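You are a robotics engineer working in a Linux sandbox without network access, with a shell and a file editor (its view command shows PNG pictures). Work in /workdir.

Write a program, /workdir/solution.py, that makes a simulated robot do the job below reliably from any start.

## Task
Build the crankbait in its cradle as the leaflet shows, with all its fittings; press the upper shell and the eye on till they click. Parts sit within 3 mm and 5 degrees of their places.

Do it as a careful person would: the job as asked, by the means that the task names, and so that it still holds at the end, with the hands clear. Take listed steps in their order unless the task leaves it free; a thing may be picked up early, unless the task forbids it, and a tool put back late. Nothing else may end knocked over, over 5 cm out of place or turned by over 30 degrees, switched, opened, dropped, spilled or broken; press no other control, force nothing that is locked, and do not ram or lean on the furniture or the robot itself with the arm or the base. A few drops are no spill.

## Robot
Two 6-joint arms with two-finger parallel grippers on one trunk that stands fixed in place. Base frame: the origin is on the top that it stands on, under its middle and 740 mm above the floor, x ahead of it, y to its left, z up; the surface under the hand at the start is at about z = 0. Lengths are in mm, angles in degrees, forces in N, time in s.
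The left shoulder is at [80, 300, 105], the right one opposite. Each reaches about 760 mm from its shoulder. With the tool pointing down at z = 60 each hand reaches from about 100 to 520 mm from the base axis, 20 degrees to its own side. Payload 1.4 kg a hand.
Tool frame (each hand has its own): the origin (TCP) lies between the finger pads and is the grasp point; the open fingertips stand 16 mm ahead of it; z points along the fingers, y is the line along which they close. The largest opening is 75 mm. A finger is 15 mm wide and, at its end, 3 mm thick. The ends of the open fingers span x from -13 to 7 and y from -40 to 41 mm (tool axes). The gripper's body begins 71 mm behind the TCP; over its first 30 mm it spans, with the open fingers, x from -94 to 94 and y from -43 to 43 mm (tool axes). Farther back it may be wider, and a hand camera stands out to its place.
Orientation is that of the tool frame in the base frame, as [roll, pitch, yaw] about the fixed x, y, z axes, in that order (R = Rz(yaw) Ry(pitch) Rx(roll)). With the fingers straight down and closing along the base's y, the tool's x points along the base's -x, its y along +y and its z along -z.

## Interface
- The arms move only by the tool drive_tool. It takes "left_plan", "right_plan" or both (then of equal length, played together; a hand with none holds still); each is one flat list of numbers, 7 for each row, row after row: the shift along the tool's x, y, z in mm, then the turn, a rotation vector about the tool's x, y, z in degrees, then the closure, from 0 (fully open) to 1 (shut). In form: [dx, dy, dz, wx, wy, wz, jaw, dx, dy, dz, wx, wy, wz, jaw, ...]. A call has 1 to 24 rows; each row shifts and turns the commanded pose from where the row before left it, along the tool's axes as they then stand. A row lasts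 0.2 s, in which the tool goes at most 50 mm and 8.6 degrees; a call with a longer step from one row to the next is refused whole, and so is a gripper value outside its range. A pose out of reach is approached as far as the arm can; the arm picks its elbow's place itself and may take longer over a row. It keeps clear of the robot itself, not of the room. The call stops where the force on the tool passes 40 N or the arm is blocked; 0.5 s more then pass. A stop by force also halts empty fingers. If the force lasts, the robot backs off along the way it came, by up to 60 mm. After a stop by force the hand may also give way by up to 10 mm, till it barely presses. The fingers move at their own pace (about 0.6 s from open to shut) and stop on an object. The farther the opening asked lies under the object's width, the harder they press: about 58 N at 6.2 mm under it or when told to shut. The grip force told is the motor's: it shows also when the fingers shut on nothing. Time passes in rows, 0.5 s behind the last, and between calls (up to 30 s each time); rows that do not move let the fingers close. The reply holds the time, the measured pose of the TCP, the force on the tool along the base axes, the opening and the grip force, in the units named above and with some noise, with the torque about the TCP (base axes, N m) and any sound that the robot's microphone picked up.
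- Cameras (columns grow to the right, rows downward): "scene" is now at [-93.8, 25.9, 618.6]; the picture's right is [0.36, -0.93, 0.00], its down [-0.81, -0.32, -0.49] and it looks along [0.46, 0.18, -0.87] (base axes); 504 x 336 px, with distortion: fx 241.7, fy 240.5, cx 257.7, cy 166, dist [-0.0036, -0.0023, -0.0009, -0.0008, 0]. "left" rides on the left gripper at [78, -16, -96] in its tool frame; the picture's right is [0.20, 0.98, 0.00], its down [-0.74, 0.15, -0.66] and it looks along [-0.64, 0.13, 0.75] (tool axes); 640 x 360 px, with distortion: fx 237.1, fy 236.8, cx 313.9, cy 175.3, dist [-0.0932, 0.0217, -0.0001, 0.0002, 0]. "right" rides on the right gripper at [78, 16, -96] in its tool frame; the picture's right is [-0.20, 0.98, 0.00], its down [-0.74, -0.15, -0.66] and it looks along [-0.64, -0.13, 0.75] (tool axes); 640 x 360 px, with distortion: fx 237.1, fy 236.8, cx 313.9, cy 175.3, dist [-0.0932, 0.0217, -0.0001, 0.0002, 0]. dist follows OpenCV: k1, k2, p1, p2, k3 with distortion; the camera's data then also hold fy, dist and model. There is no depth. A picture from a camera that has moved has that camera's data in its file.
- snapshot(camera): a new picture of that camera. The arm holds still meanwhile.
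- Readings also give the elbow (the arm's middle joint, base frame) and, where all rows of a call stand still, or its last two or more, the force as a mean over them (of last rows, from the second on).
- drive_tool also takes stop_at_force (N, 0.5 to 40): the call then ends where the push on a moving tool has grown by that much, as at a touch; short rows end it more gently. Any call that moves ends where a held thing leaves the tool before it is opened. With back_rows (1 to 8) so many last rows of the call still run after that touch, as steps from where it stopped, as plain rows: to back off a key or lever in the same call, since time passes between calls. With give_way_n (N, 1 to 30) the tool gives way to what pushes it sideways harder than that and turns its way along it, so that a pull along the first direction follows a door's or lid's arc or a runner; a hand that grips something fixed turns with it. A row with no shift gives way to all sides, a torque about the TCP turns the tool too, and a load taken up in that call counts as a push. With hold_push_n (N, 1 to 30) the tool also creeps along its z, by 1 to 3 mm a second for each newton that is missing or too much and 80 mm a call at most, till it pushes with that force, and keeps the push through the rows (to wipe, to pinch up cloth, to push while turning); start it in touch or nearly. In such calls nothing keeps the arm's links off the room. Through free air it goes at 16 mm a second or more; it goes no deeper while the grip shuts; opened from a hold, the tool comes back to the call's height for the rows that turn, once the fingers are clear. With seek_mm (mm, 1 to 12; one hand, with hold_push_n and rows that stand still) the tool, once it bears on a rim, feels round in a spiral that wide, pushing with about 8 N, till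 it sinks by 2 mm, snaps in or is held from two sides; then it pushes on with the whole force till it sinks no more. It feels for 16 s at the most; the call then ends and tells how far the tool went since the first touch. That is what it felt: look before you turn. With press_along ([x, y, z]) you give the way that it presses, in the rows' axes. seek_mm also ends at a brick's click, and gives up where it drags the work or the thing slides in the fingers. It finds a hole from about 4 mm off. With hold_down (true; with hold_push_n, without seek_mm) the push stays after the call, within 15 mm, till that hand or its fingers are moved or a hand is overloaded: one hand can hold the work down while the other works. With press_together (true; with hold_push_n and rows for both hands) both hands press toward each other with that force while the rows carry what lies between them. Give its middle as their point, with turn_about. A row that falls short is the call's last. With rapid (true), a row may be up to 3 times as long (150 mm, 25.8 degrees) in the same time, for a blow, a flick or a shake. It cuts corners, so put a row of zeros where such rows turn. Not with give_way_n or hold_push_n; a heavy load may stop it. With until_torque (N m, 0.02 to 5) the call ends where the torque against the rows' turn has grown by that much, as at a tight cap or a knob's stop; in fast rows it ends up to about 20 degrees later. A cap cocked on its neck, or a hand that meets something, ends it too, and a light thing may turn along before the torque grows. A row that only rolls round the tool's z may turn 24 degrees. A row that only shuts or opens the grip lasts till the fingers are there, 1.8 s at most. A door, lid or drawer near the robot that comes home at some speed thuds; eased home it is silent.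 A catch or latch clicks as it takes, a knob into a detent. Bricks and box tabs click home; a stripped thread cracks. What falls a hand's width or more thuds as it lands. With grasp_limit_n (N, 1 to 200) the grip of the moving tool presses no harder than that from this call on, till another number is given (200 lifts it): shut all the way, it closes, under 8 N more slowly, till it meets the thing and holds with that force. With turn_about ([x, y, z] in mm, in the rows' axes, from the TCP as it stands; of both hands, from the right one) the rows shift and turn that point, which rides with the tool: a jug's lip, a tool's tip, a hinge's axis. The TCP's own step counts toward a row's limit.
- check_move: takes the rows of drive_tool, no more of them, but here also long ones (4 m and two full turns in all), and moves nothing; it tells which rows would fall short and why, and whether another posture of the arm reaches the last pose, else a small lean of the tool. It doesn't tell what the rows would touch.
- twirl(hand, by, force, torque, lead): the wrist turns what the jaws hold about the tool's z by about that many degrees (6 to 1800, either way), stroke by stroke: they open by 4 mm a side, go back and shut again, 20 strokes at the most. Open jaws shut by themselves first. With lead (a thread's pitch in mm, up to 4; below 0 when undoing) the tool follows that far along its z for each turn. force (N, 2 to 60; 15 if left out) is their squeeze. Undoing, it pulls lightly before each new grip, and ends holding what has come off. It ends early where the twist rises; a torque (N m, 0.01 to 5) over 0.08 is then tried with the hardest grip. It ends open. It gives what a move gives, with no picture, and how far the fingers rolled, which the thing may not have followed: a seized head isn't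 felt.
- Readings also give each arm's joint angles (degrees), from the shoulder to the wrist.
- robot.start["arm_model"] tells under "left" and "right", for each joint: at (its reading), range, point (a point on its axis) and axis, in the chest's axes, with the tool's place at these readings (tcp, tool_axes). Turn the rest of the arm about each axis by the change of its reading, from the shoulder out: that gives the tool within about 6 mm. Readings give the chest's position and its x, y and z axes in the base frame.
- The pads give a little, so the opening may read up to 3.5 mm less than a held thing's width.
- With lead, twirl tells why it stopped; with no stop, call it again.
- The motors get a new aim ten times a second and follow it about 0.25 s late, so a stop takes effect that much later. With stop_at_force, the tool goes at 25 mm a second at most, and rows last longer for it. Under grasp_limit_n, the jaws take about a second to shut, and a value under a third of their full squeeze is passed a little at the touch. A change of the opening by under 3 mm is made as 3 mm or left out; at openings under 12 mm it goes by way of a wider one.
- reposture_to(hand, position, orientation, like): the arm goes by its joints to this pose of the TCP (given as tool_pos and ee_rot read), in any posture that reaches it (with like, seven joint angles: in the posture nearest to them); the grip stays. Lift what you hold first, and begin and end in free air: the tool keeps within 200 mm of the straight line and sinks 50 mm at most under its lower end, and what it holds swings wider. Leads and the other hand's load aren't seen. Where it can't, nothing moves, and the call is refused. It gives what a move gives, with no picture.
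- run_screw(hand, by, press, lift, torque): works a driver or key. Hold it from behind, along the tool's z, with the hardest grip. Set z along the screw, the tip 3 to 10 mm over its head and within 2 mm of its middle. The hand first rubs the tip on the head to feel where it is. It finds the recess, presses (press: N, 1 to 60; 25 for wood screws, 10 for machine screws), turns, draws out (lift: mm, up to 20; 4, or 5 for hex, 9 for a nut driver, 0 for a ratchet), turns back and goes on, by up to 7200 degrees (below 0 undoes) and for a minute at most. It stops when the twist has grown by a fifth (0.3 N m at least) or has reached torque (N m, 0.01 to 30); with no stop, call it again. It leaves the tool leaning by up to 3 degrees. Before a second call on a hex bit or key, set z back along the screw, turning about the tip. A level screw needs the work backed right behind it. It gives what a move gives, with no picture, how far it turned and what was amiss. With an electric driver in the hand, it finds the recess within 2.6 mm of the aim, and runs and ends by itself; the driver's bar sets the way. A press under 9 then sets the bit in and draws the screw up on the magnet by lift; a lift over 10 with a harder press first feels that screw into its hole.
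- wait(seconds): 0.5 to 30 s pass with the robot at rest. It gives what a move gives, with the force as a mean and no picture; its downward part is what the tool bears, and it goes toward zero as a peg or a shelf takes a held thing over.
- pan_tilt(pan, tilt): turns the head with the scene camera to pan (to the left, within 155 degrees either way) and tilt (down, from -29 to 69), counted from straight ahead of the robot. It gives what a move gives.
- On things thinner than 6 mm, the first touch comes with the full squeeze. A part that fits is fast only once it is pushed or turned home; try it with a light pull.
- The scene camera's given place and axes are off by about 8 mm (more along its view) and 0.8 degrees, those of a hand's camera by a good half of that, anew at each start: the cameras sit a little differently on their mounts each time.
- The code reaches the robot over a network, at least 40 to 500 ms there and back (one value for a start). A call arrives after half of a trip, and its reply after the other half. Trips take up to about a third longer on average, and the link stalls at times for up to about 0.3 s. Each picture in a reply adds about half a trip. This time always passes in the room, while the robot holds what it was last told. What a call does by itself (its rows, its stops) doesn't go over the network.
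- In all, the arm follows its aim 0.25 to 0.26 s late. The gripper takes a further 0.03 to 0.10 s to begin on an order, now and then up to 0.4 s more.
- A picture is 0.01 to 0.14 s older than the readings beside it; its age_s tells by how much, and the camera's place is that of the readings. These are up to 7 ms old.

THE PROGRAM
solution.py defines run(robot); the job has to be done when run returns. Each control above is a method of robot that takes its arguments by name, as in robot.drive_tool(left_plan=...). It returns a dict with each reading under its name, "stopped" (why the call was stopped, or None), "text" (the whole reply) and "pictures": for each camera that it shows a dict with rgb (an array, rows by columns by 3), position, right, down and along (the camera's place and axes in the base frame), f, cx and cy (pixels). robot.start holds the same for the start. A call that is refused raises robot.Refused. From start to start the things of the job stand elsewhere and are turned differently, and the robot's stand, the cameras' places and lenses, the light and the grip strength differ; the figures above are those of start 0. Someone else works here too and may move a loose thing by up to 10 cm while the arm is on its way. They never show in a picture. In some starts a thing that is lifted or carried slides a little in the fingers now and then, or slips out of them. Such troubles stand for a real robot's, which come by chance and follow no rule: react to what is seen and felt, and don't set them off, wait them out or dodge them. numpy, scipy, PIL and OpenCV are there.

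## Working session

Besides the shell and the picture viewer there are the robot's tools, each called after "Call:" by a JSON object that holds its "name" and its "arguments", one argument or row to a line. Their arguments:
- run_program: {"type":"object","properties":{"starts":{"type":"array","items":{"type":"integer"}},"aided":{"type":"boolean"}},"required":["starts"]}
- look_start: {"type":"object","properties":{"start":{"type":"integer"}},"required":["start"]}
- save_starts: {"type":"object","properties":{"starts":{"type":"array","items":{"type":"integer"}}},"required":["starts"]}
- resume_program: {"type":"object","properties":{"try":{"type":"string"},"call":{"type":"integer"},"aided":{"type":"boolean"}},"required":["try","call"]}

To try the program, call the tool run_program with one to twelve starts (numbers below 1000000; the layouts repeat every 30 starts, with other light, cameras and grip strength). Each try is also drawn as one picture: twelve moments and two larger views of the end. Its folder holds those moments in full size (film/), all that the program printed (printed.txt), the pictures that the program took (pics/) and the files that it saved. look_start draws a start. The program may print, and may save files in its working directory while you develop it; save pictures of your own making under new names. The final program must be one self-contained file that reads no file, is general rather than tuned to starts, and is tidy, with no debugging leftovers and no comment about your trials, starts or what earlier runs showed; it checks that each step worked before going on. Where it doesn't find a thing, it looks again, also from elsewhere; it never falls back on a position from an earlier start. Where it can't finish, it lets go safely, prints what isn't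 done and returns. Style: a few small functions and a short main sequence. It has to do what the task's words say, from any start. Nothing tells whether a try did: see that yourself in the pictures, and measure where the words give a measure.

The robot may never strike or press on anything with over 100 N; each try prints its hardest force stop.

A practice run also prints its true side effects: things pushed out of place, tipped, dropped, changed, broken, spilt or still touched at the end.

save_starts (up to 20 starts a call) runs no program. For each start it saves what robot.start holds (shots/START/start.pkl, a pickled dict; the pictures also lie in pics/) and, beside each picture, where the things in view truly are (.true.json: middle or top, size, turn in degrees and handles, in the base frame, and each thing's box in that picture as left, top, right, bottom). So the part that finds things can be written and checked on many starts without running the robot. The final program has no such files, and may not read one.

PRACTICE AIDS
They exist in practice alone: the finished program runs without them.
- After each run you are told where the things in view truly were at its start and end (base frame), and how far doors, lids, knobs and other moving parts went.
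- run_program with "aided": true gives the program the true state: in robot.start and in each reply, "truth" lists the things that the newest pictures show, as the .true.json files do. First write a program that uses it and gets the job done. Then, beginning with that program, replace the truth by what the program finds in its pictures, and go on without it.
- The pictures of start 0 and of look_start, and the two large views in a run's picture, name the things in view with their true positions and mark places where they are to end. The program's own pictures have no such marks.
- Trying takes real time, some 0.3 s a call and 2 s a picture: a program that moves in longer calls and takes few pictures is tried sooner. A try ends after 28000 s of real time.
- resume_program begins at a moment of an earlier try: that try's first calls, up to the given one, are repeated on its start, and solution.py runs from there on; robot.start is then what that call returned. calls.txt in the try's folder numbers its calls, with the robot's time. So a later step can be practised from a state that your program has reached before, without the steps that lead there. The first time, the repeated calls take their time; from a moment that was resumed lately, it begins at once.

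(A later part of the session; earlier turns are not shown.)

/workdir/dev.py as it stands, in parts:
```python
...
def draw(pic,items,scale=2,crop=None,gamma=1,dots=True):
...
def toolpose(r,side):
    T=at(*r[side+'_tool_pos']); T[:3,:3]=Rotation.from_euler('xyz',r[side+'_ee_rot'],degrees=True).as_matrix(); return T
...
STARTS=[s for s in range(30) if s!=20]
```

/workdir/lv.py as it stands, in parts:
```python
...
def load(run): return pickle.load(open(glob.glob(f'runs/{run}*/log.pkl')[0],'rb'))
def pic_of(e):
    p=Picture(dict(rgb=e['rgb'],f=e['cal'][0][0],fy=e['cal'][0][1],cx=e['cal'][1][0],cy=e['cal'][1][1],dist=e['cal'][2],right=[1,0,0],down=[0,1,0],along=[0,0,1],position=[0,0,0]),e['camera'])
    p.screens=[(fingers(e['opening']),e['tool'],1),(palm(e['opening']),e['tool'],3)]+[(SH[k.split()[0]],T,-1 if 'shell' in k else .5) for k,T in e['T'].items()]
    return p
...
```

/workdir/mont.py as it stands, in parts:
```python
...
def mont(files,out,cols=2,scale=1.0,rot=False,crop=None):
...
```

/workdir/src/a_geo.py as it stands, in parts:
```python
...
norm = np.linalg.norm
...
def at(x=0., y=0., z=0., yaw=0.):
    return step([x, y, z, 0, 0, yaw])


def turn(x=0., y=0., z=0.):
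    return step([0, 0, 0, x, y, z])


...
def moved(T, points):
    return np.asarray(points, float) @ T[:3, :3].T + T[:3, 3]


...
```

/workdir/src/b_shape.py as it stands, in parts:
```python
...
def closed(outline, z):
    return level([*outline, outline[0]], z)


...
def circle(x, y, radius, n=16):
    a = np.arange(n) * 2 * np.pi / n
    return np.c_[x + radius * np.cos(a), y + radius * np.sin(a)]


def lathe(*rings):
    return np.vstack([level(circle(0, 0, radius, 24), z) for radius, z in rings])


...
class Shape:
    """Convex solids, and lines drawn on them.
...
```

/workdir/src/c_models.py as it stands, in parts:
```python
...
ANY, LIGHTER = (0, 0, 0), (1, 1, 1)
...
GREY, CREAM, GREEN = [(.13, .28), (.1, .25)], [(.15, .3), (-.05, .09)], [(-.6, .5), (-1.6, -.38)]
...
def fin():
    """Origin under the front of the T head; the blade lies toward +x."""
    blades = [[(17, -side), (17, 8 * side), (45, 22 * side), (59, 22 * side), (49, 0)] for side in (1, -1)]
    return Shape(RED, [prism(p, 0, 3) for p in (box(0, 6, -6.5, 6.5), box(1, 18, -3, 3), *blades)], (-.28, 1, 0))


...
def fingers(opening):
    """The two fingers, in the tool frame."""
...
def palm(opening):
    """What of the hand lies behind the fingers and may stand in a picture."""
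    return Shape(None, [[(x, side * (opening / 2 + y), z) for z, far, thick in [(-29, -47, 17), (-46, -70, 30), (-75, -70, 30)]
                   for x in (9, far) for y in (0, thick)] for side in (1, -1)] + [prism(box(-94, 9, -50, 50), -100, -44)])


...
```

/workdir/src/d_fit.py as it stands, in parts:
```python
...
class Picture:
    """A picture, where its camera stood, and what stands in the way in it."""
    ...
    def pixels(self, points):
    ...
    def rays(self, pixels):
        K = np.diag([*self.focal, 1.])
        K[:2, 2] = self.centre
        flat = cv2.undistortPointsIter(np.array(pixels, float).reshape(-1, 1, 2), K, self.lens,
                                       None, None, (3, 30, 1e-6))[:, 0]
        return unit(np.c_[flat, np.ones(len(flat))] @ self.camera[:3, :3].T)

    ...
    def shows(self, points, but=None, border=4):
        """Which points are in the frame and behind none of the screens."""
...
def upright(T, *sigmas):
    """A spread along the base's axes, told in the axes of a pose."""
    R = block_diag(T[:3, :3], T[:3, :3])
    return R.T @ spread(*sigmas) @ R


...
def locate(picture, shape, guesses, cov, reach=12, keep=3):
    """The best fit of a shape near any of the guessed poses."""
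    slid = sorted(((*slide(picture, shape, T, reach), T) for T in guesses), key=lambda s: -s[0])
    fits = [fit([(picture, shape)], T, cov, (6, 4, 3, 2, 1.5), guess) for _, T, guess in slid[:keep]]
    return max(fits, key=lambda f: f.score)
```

View /workdir/v/a.png

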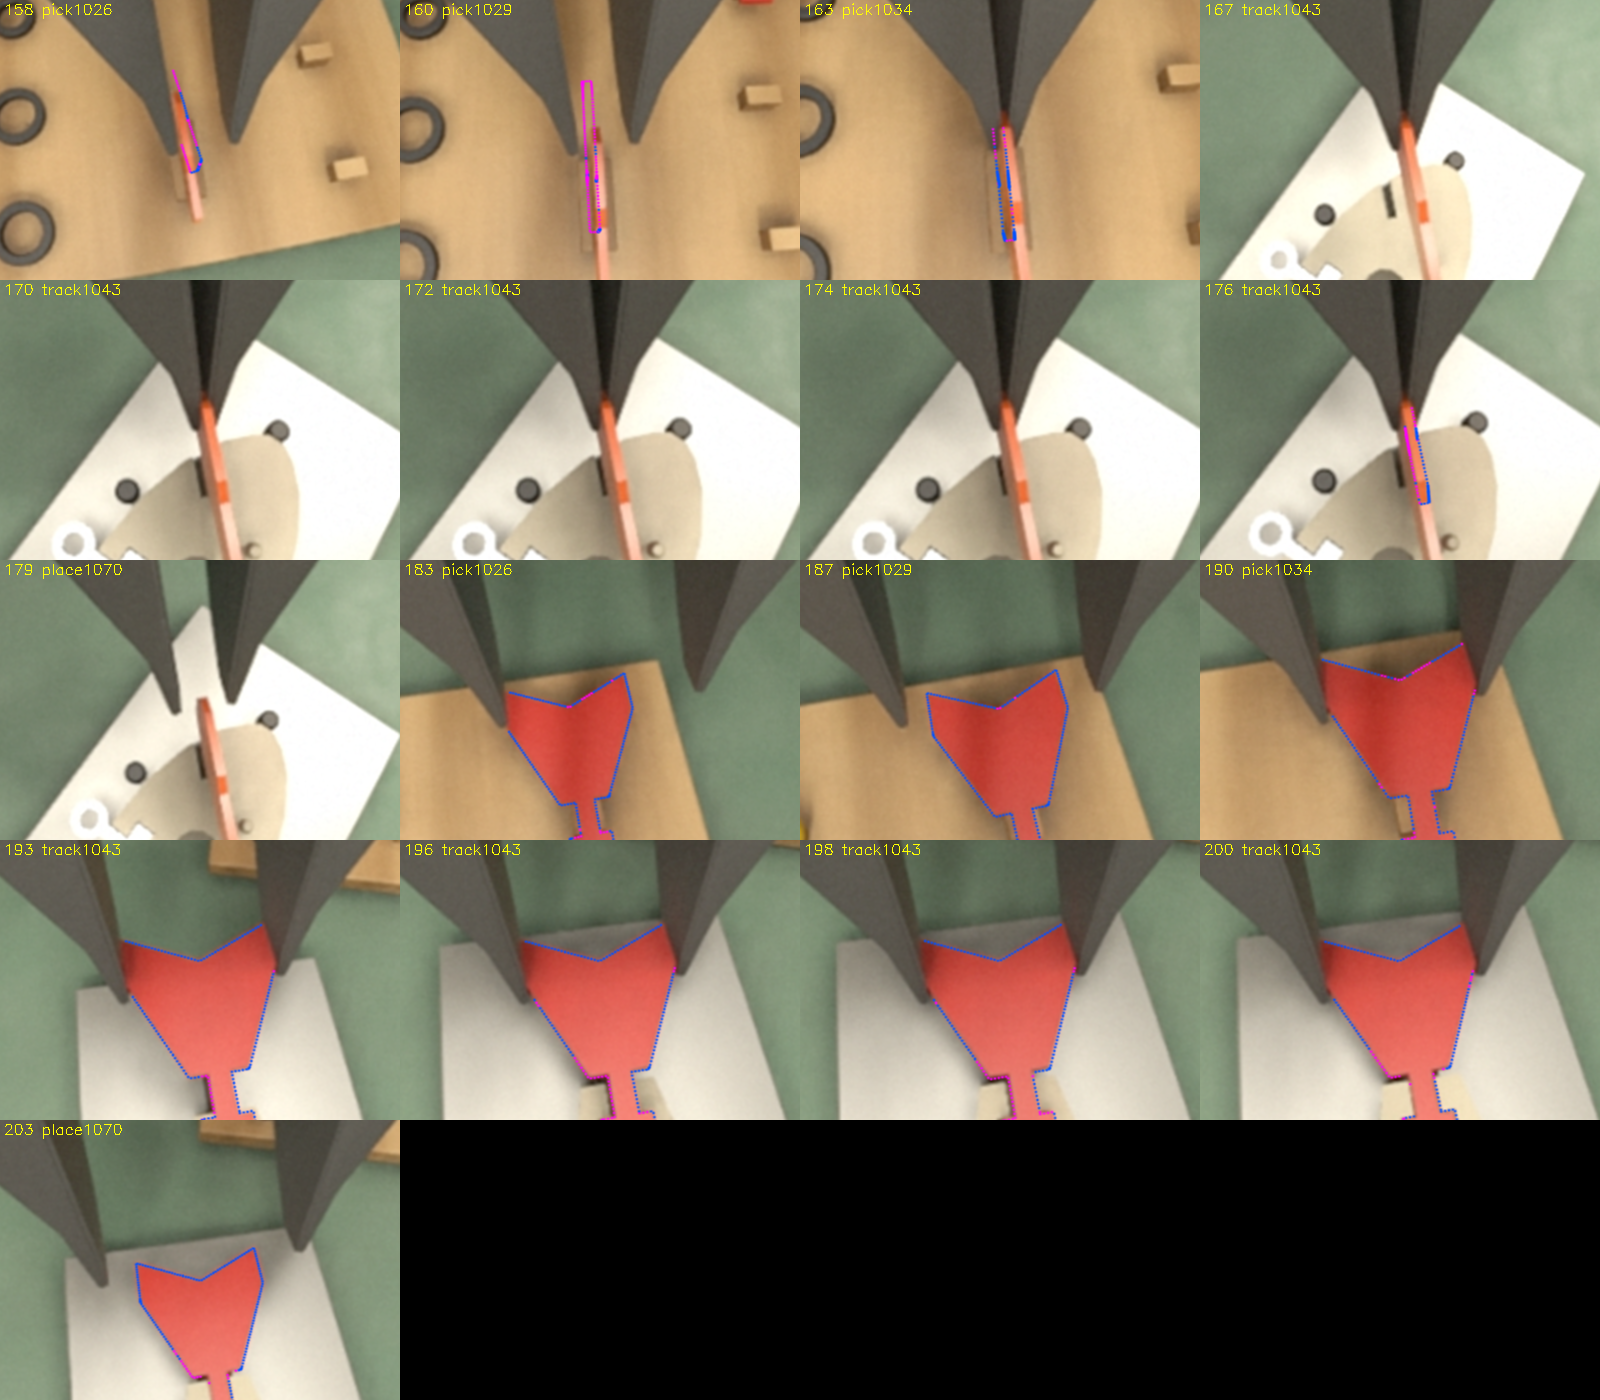

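```bash
cd /workdir && python3 - <<'E'
from lv import *
L=load('013')
import re
for e in L:
    if e['kind']=='look':
        if e['n']>140: print(e['n'],e['q'].round(1),(e['q']-e['aim']).round(2))
    elif e['kind']!='snapshot':
        x=[l for l in e['r']['text'].split('\n') if not re.match(r'(clock|left_|right_|chest|head)',l)]
        if x: print('   ',e['n'],x)
E
```

```text
    1 ["left joints allow a turn about the tool's z of: [120.0, -120.0]"]
    3 ["left joints allow a turn about the tool's z of: [120.0, -120.0]"]
    5 ["left joints allow a turn about the tool's z of: [120.0, -120.0]"]
    7 ["right joints allow a turn about the tool's z of: [120.0, -120.0]"]
    9 ["right joints allow a turn about the tool's z of: [120.0, -120.0]"]
    11 ["right joints allow a turn about the tool's z of: [120.0, -120.0]"]
    13 ["right joints allow a turn about the tool's z of: [10.0, -10.0]"]
    14 ["left joints allow a turn about the tool's z of: [240.0, -10.0]"]
    16 ["left joints allow a turn about the tool's z of: [220.0, -20.0]"]
    18 ["left joints allow a turn about the tool's z of: [10.0, -20.0]"]
    19 ["right joints allow a turn about the tool's z of: [20.0, -80.0]"]
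    21 ["right joints allow a turn about the tool's z of: [20.0, -220.0]"]
    23 ["right joints allow a turn about the tool's z of: [20.0, -20.0]"]
    24 ["left joints allow a turn about the tool's z of: [130.0, -130.0]"]
    26 ["left joints allow a turn about the tool's z of: [130.0, -130.0]"]
    27 ["left joints allow a turn about the tool's z of: [240.0, -10.0]"]
    29 ["left joints allow a turn about the tool's z of: [240.0, -10.0]"]
    31 ["left joints allow a turn about the tool's z of: [240.0, -10.0]"]
    32 ["left joints allow a turn about the tool's z of: [240.0, -10.0]"]
    34 ["left joints allow a turn about the tool's z of: [240.0, -10.0]"]
    35 ["left joints allow a turn about the tool's z of: [110.0, -130.0]"]
    37 ["left joints allow a turn about the tool's z of: [110.0, -130.0]"]
    39 ["left joints allow a turn about the tool's z of: [110.0, -130.0]"]
    41 ["left joints allow a turn about the tool's z of: [110.0, -130.0]"]
    43 ["left joints allow a turn about the tool's z of: [110.0, -130.0]"]
    44 ["left joints allow a turn about the tool's z of: [110.0, -130.0]"]
    46 ["right joints allow a turn about the tool's z of: [20.0, -20.0]"]
    47 ["left joints allow a turn about the tool's z of: [20.0, -20.0]"]
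    48 ["right joints allow a turn about the tool's z of: [20.0, -220.0]"]
    50 ["right joints allow a turn about the tool's z of: [20.0, -220.0]"]
    51 ["right joints allow a turn about the tool's z of: [20.0, -220.0]"]
    52 ["right joints allow a turn about the tool's z of: [20.0, -220.0]"]
    53 ["right joints allow a turn about the tool's z of: [20.0, -220.0]"]
    55 ["right joints allow a turn about the tool's z of: [20.0, -220.0]"]
    56 ["right joints allow a turn about the tool's z of: [20.0, -220.0]"]
    57 ["right joints allow a turn about the tool's z of: [20.0, -220.0]"]
    58 ["right joints allow a turn about the tool's z of: [10.0, -230.0]"]
    60 ["right joints allow a turn about the tool's z of: [10.0, -230.0]"]
    61 ["right joints allow a turn about the tool's z of: [10.0, -230.0]"]
    62 ["right joints allow a turn about the tool's z of: [10.0, -230.0]"]
    63 ["right joints allow a turn about the tool's z of: [10.0, -230.0]"]
    65 ["right joints allow a turn about the tool's z of: [10.0, -230.0]"]
    66 ["right joints allow a turn about the tool's z of: [10.0, -230.0]"]
    67 ["right joints allow a turn about the tool's z of: [10.0, -230.0]"]
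    68 ["right joints allow a turn about the tool's z of: [50.0, -190.0]"]
    70 ["right joints allow a turn about the tool's z of: [50.0, -190.0]"]
    72 ["right joints allow a turn about the tool's z of: [50.0, -190.0]"]
    73 ["right joints allow a turn about the tool's z of: [50.0, -190.0]"]
    75 ["right joints allow a turn about the tool's z of: [50.0, -190.0]"]
    76 ["right joints allow a turn about the tool's z of: [10.0, -230.0]"]
    78 ["right joints allow a turn about the tool's z of: [10.0, -230.0]"]
    80 ["right joints allow a turn about the tool's z of: [10.0, -230.0]"]
    82 ["right joints allow a turn about the tool's z of: [10.0, -80.0]"]
    84 ["right joints allow a turn about the tool's z of: [10.0, -230.0]"]
    86 ["right joints allow a turn about the tool's z of: [10.0, -230.0]"]
    87 ["right joints allow a turn about the tool's z of: [10.0, -50.0]"]
    89 ["right joints allow a turn about the tool's z of: [10.0, -50.0]"]
    90 ["right joints allow a turn about the tool's z of: [160.0, -80.0]"]
    92 ["right joints allow a turn about the tool's z of: [170.0, -70.0]"]
    94 ["right joints allow a turn about the tool's z of: [170.0, -70.0]"]
    95 ["right joints allow a turn about the tool's z of: [170.0, -70.0]"]
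    97 ["right joints allow a turn about the tool's z of: [170.0, -70.0]"]
    98 ["right joints allow a turn about the tool's z of: [10.0, -220.0]"]
    100 ["right joints allow a turn about the tool's z of: [10.0, -230.0]"]
    102 ["right joints allow a turn about the tool's z of: [10.0, -230.0]"]
    104 ["right joints allow a turn about the tool's z of: [10.0, -50.0]"]
    106 ["right joints allow a turn about the tool's z of: [0.0, -50.0]"]
    108 ["right joints allow a turn about the tool's z of: [0.0, -50.0]"]
    109 ["right joints allow a turn about the tool's z of: [0.0, 0.0]"]
    111 ["right joints allow a turn about the tool's z of: [0.0, 0.0]"]
    112 ["right joints allow a turn about the tool's z of: [100.0, -150.0]"]
    114 ["right joints allow a turn about the tool's z of: [100.0, -150.0]"]
    116 ["right joints allow a turn about the tool's z of: [100.0, -150.0]"]
    117 ["right joints allow a turn about the tool's z of: [100.0, -150.0]"]
    119 ["right joints allow a turn about the tool's z of: [100.0, -150.0]"]
    120 ["right joints allow a turn about the tool's z of: [90.0, -150.0]"]
    122 ["right joints allow a turn about the tool's z of: [90.0, -150.0]"]
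    124 ["right joints allow a turn about the tool's z of: [90.0, -150.0]"]
    126 ["right joints allow a turn about the tool's z of: [90.0, -150.0]"]
    128 ["right joints allow a turn about the tool's z of: [90.0, -150.0]"]
    130 ["right joints allow a turn about the tool's z of: [90.0, -150.0]"]
    131 ["right joints allow a turn about the tool's z of: [90.0, -150.0]"]
    133 ["right joints allow a turn about the tool's z of: [90.0, -150.0]"]
    134 ["right joints allow a turn about the tool's z of: [110.0, -140.0]"]
    136 ["right joints allow a turn about the tool's z of: [120.0, -140.0]"]
    137 ["right joints allow a turn about the tool's z of: [120.0, -140.0]"]
    139 ["right joints allow a turn about the tool's z of: [120.0, -140.0]"]
    140 ["right joints allow a turn about the tool's z of: [120.0, -140.0]"]
141 [ 25.8 -11.3 135.2  49.4  92.3   8.7] [ 0.06  0.11  0.12  0.32 -0.01 -0.02]
    142 ["right joints allow a turn about the tool's z of: [120.0, -140.0]"]
    143 ["right joints allow a turn about the tool's z of: [90.0, -150.0]"]
144 [55.8 30.5 76.9 66.6 93.4 24.5] [-0.46 -0.68  0.24 -0.51 -0.41 -0.92]
    145 ["right joints allow a turn about the tool's z of: [90.0, -150.0]"]
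146 [56.  33.1 80.4 62.2 93.7 25. ] [-0.22  0.22 -0.28  0.19 -0.03 -0.07]
    147 ["right joints allow a turn about the tool's z of: [90.0, -150.0]"]
148 [55.6 32.  82.1 60.5 92.5 25. ] [-0.13  0.27 -0.3   0.2  -0.01 -0.01]
    149 ["right joints allow a turn about the tool's z of: [90.0, -150.0]"]
150 [55.4 31.5 83.9 58.5 92.  24.6] [-0.16  0.07 -0.1   0.1   0.2  -0.17]
    151 ["right joints allow a turn about the tool's z of: [90.0, -150.0]"]
152 [55.3 32.6 82.9 59.3 91.5 24.9] [-0.02  0.08 -0.44  0.33  0.07 -0.06]
    153 ["right joints allow a turn about the tool's z of: [90.0, -150.0]"]
    154 ["right joints allow a turn about the tool's z of: [90.0, -150.0]"]
155 [55.1 31.6 76.2 66.7 91.5 24.9] [-0.08  0.38 -0.45 -0.07  0.05  0.  ]
    156 ["right joints allow a turn about the tool's z of: [90.0, -150.0]"]
    157 ["right joints allow a turn about the tool's z of: [30.0, -210.0]"]
158 [ 10.5   5.  116.5  63.4  71.5  82.6] [ 0.57 -0.97  0.19  0.24  0.49 -0.2 ]
    159 ["right joints allow a turn about the tool's z of: [40.0, -200.0]"]
160 [  6.8  11.2 114.9  62.9  71.7  71.1] [ 0.06 -0.14  0.21 -0.12 -0.16 -0.02]
    161 ["right joints allow a turn about the tool's z of: [40.0, -200.0]"]
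    162 ["right joints allow a turn about the tool's z of: [40.0, -200.0]"]
163 [  6.9  13.1 117.   59.1  71.9  72.1] [ 0.22 -0.27  0.38 -0.07 -0.07  1.1 ]
    164 ["right joints allow a turn about the tool's z of: [40.0, -200.0]"]
    165 ["right joints allow a turn about the tool's z of: [170.0, -70.0]"]
    166 ["right joints allow a turn about the tool's z of: [20.0, -30.0]"]
167 [ 80.2  43.3  61.3  77.5 110.3 -86.7] [-0.52  0.19 -1.51  0.53 -0.71  0.34]
    168 ["right joints allow a turn about the tool's z of: [210.0, -30.0]"]
    169 ["right joints allow a turn about the tool's z of: [210.0, -30.0]"]
170 [ 80.6  43.7  66.9  72.2 111.1 -86.8] [-0.11  0.38 -0.35  0.2   0.22 -0.07]
    171 ["right joints allow a turn about the tool's z of: [210.0, -30.0]"]
172 [ 80.6  43.9  66.7  72.2 110.7 -86.7] [-0.04  0.43 -0.27  0.13  0.04  0.05]
    173 ["right joints allow a turn about the tool's z of: [210.0, -30.0]"]
174 [ 80.6  43.2  68.   71.  110.9 -86.8] [-0.13 -0.37 -0.08 -0.05  0.2  -0.01]
    175 ["right joints allow a turn about the tool's z of: [210.0, -30.0]"]
176 [ 80.9  43.1  69.4  69.7 112.9 -86.7] [ 0.22 -1.04 -0.68  1.05  2.21 -0.  ]
    177 ["right joints allow a turn about the tool's z of: [210.0, -30.0]"]
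    178 ["right joints allow a turn about the tool's z of: [70.0, -30.0]"]
179 [ 80.8  42.5  64.3  75.9 111.8 -86.8] [ 0.03  0.62  0.32 -0.55  0.12 -0.03]
    180 ["right joints allow a turn about the tool's z of: [70.0, -30.0]"]
    181 ["right joints allow a turn about the tool's z of: [100.0, -150.0]"]
    182 ["right joints allow a turn about the tool's z of: [50.0, -190.0]"]
183 [-12.7  -1.9 123.1  68.2  83.2  59.3] [ 0.64 -0.62  1.75 -0.01  0.5  -0.09]
    184 ["right joints allow a turn about the tool's z of: [50.0, -190.0]"]
    185 ["right joints allow a turn about the tool's z of: [50.0, -190.0]"]
    186 ["right joints allow a turn about the tool's z of: [50.0, -190.0]"]
187 [-13.7   0.2 124.2  64.2  82.5  59.3] [ 0.12 -0.29  0.34 -0.14 -0.13  0.22]
    188 ["right joints allow a turn about the tool's z of: [50.0, -190.0]"]
    189 ["right joints allow a turn about the tool's z of: [50.0, -190.0]"]
190 [-13.8   1.4 127.4  60.1  82.4  59.1] [-0.12 -0.34  0.53  0.31 -0.15  0.23]
    191 ["right joints allow a turn about the tool's z of: [50.0, -190.0]"]
    192 ["right joints allow a turn about the tool's z of: [20.0, -210.0]"]
193 [33.1 30.9 79.9 71.6 80.7 87.5] [-0.19 -0.23 -0.29 -0.43  0.37 -0.63]
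    194 ["right joints allow a turn about the tool's z of: [20.0, -210.0]"]
    195 ["right joints allow a turn about the tool's z of: [20.0, -210.0]"]
196 [33.5 33.  84.  67.2 80.5 88.9] [-0.    0.07  0.03 -0.02 -0.05  0.05]
    197 ["right joints allow a turn about the tool's z of: [20.0, -210.0]"]
198 [33.5 32.8 85.2 65.9 80.7 88.8] [-0.09  0.03 -0.09  0.29 -0.14 -0.01]
    199 ["right joints allow a turn about the tool's z of: [20.0, -210.0]"]
200 [33.3 33.4 85.2 65.5 80.1 88.7] [-0.01 -0.43  0.26 -0.23 -0.11 -0.03]
    201 ["right joints allow a turn about the tool's z of: [20.0, -210.0]"]
    202 ["right joints allow a turn about the tool's z of: [20.0, -210.0]"]
203 [33.2 32.1 79.2 72.6 80.1 88.7] [-0.01  0.24  0.08 -0.46 -0.1  -0.06]
    204 ['right hand out of reach, approached as far as the arm can: row 12 (row 12: joint 4 at its end (1 is at the shoulder); short by 13.0 mm and 3.0 degrees)', "right joints allow a turn about the tool's z of: [0.0, 0.0]"]
```

```bash
cd /workdir
cat > c4.py <<'E'
from lv import *
def cases(name):
    out=[]
    for s in STARTS:
        d=pickle.load(open(f'shots/{s}/start.pkl','rb'))
        for cam in('left','right'):
            for t in json.load(open(f'shots/{s}/pics/000_{cam}.true.json'))['things']:
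                b=t.get('box')
                if t['name']!=name or not b: continue
                c=((b[0]+b[2])/2,(b[1]+b[3])/2)
                if not(15<c[0]<625 and 15<c[1]<345): continue
                p=Picture(d['pictures'][cam]); T=toolpose(d,cam); p.screens=[(fingers(75),T,4),(palm(75),T,5)]
                x=p.eye+p.rays([c])[0]*norm(t['centre']-p.eye)
                if not p.shows(x[None])[0]: continue
                out.append((p,at(*x,t['yaw'])@turn(y=90*(t['tilt']>45))@at(z=-10),'%d'%s))
    return out
if __name__=='__main__':
  C=cases('ballast weight')
  for run,ns in(('012',(49,51,54,71)),('013',(59,64))):
    for e in load(run):
        if e['kind']=='look' and e['n'] in ns: p=pic_of(e); p.screens=p.screens[:2]; C.append((p,at(5,3)@e['T'][e['tag']] if e['n']>55 else at(481,-210),'c%d'%e['n']))
  def W(tint,top,r=6):
    return Shape(GREY,[lathe((6,0),(7,1),(7,19),(6,20))],tint,[(closed(circle(0,0,r,24),20),top)] if top else [],gap=.8)
  V={'chroma':W((-.3,1,-.6),None),'any':W(ANY,None),'light':W(LIGHTER,None),'any+top':W(ANY,ANY),'light+dark':W(LIGHTER,(-1,-1,-1)),'lg+dark':W((0,1,-.3),(-.5,-.5,-1)),'any+dark':W(ANY,(-.5,-.5,-1),6.2),'any+dark6.5':W(ANY,(-.5,-.5,-1),6.5)}
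  ims=[]
  for k,sh in V.items():
    F=[locate(p,sh,[T],upright(T,6,6,3,2,2,8),14) for p,T,_ in C]; print('%-12s'%k,' '.join('%2d'%(99*f.score) for f in F))
    if k in sys.argv: ims+=[draw(p,[(sh,f.T)],4,(p.pixels(moved(T,[0,0,10])),40,40),.7) for f,(p,T,_) in zip(F,C)]
  if ims: mont(ims,'v/a.png',9)
E
rm -f v/a.png; python3 c4.py any+dark
```

```text
chroma        4 36 13 22 15 38 49 42 54 61 22 14 29 36 29 19  5 20 29 35 33 40 52 42 49 58 27  9 39 29 39 27 54 52 31  6 41 24 48 20 15 16 18 18 15
any          44 97 45 80 67 86 60 90 98 95 98 20 60 89 67 57 38 60 85 91 75 91 98 92 97 98 81 70 94 72 93 85 90 91 92 82 85 54 88 42 50 38 30 51 54
light        38 97  0 76 72 69 46  0 98 77 98 36 50 84 26 44 21 36 76 70 69 53 98 96 97 98  0 41 83  0 74 69 85 73 87 13 42 42 70 82 53 70  0 61 54
any+top      47 90 60 71 78 85 64 81 90 90 79 28 63 85 70 60 51 69 70 87 73 85 91 91 89 83 84 68 90 51 88 84 88 88 91 83 91 47 86 61 51 49 47 47 53
light+dark   24 82  0 30 69 70 51 64 78 79 69 38 55 71 61 44 33 54 65 74 68 73 81 84 78 76 72 51 82 42 75 65 75 76 85 67 77 33 69 60 53 58 52 58 50
lg+dark      24 80 29 26 66 68 54 64 78 78 72 42 51 72 57 44 22 54 69 75 69 75 82 85 80 76 72 40 80 37 75 63 78 78 85 69 78 32 72 60 48 61 45 54 52
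any+dark     46 78 46 45 75 77 59 73 78 89 72 31 60 72 63 51 42 68 67 83 67 80 79 86 79 46 82 62 88 58 87 70 75 86 84 84 89 42 78 52 51 55 53 50 53
any+dark6.5  44 76 47 47 71 73 56 72 77 87 73 28 56 70 61 51 44 67 68 81 63 79 76 75 78 45 77 66 82 67 83 67 72 83 74 83 86 42 73 68 63 58 61 55 57
```

View /workdir/v/a.png

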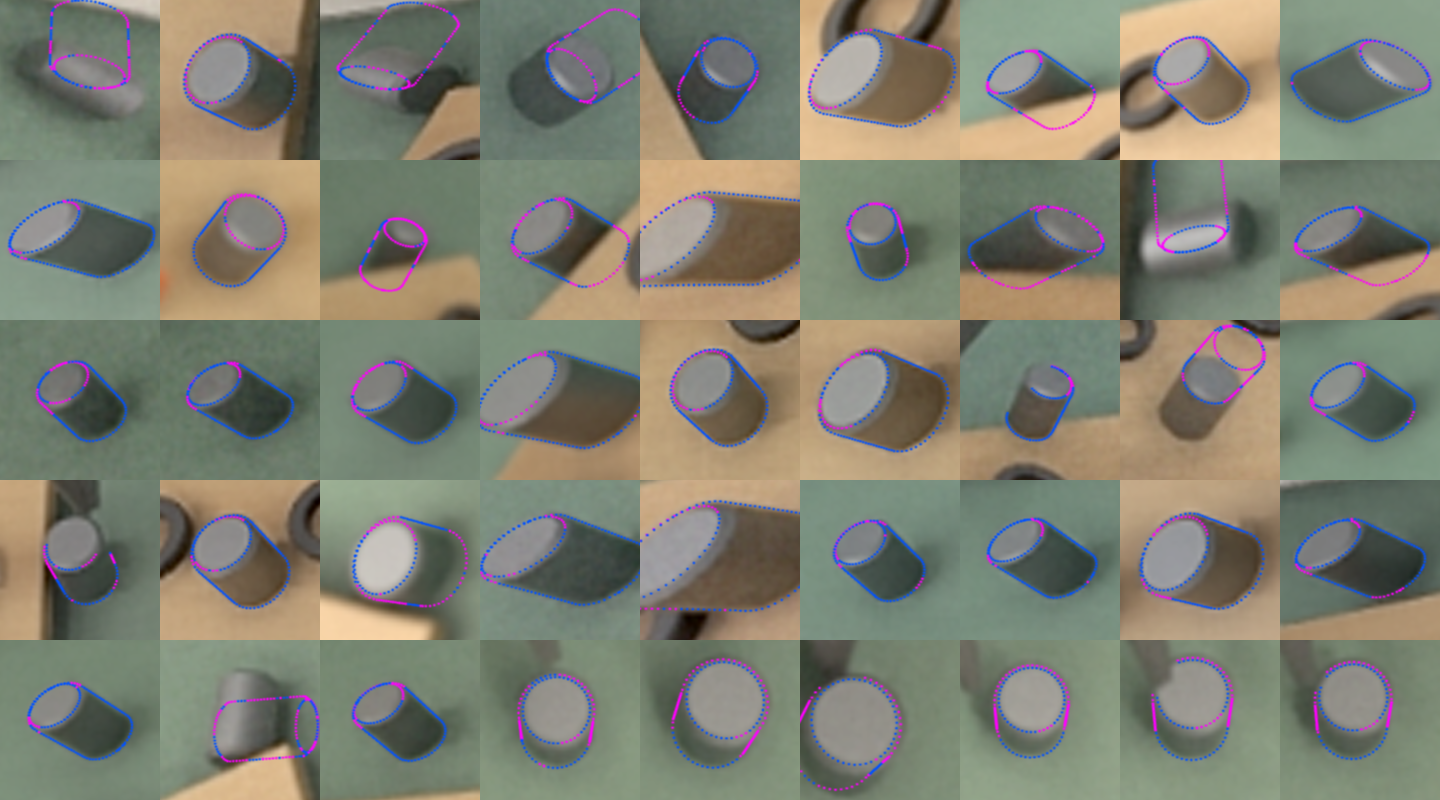

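```bash
cd /workdir && python3 - <<'E'
from lv import *
for e in load('012'):
    if e['kind']=='look' and e['n']==51:
        p=pic_of(e); c=p.pixels(np.array([480.6,-210.5,20.])).round().astype(int); print(c)
        for ch in range(3): print(e['rgb'][c[1],c[0]-17:c[0]+18,ch])
        for ch in range(3): print(e['rgb'][c[1]-17:c[1]+26,c[0],ch])
E
```

```text
[302 124]
[ 94  96  91  89  93  92  82  90 119 125 122 123 123 122 121 122 122 122 122 121 123 125 123 120 121 121 110  73  53  44  43  47  51  50  51]
[111 111 107 104 109 104  87  90 116 121 118 119 120 118 119 120 120 119 119 118 119 122 120 118 118 118 108  73  56  50  51  56  59  58  61]
[ 86  88  84  82  85  82  71  79 107 113 111 112 111 110 111 112 113 113 112 110 111 113 112 111 109 111 101  66  47  39  39  43  47  46  47]
[ 80  63  59  56  59  73  90 100 117 126 126 125 124 125 124 124 126 122 121 122 122 121 119 119 119 118 108  68  62  71  73  72  71  71  73  73  73  72  72
  75  74  73  73]
[ 93  74  67  65  64  76  91  99 115 124 122 122 122 122 121 121 123 119 118 119 120 118 116 116 116 116 108  72  71  84  87  86  85  85  88  88  87  87  87
  89  88  88  87]
[ 74  59  54  52  53  66  82  92 107 115 114 114 112 114 113 114 115 113 111 111 112 111 109 108 108 109  99  62  57  66  68  66  65  66  68  69  67  68  67
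  69  68  67  67]
```

```bash
cd /workdir && ls && wc -l src/*.py && cat mk.sh
```

```text
ba.py
base0.py
base1.py
c1.py
c2.py
c3.py
c4.py
cradle.pkl
dev.py
geo.py
k1.py
k2.py
k3.py
k4.py
k5.py
k6.py
kin.py
ld.py
lower.pkl
lv.py
m1.py
m10.py
m2.py
m3.py
m4.py
m5.py
m6.py
m6b.py
m7.py
m8.py
m8b.py
m9.py
mk.sh
mont.py
obs.pkl
obs2.pkl
p1.py
p2.py
pics
runs
shots
solution.py
src
start0
t1.py
tab.py
upper.pkl
v
x1.py
x2.py
x3.py
x4.py
x_common.py
x_truth.py
   79 src/a_geo.py
   81 src/b_shape.py
  123 src/c_models.py
  181 src/d_fit.py
  216 src/e_arm.py
   92 src/f_parts.py
   85 src/g_bench.py
  146 src/h_plan.py
   85 src/j_skills.py
 1088 total
#!/bin/bash
# mk.sh exp.py : experiment build; mk.sh : final build
if [ -n "$1" ]; then cat src/[a-y]_*.py x_common.py "$@" > solution.py; else cat src/[a-z]_*.py > solution.py; fi
python3 -c "import ast;ast.parse(open('solution.py').read())"
```

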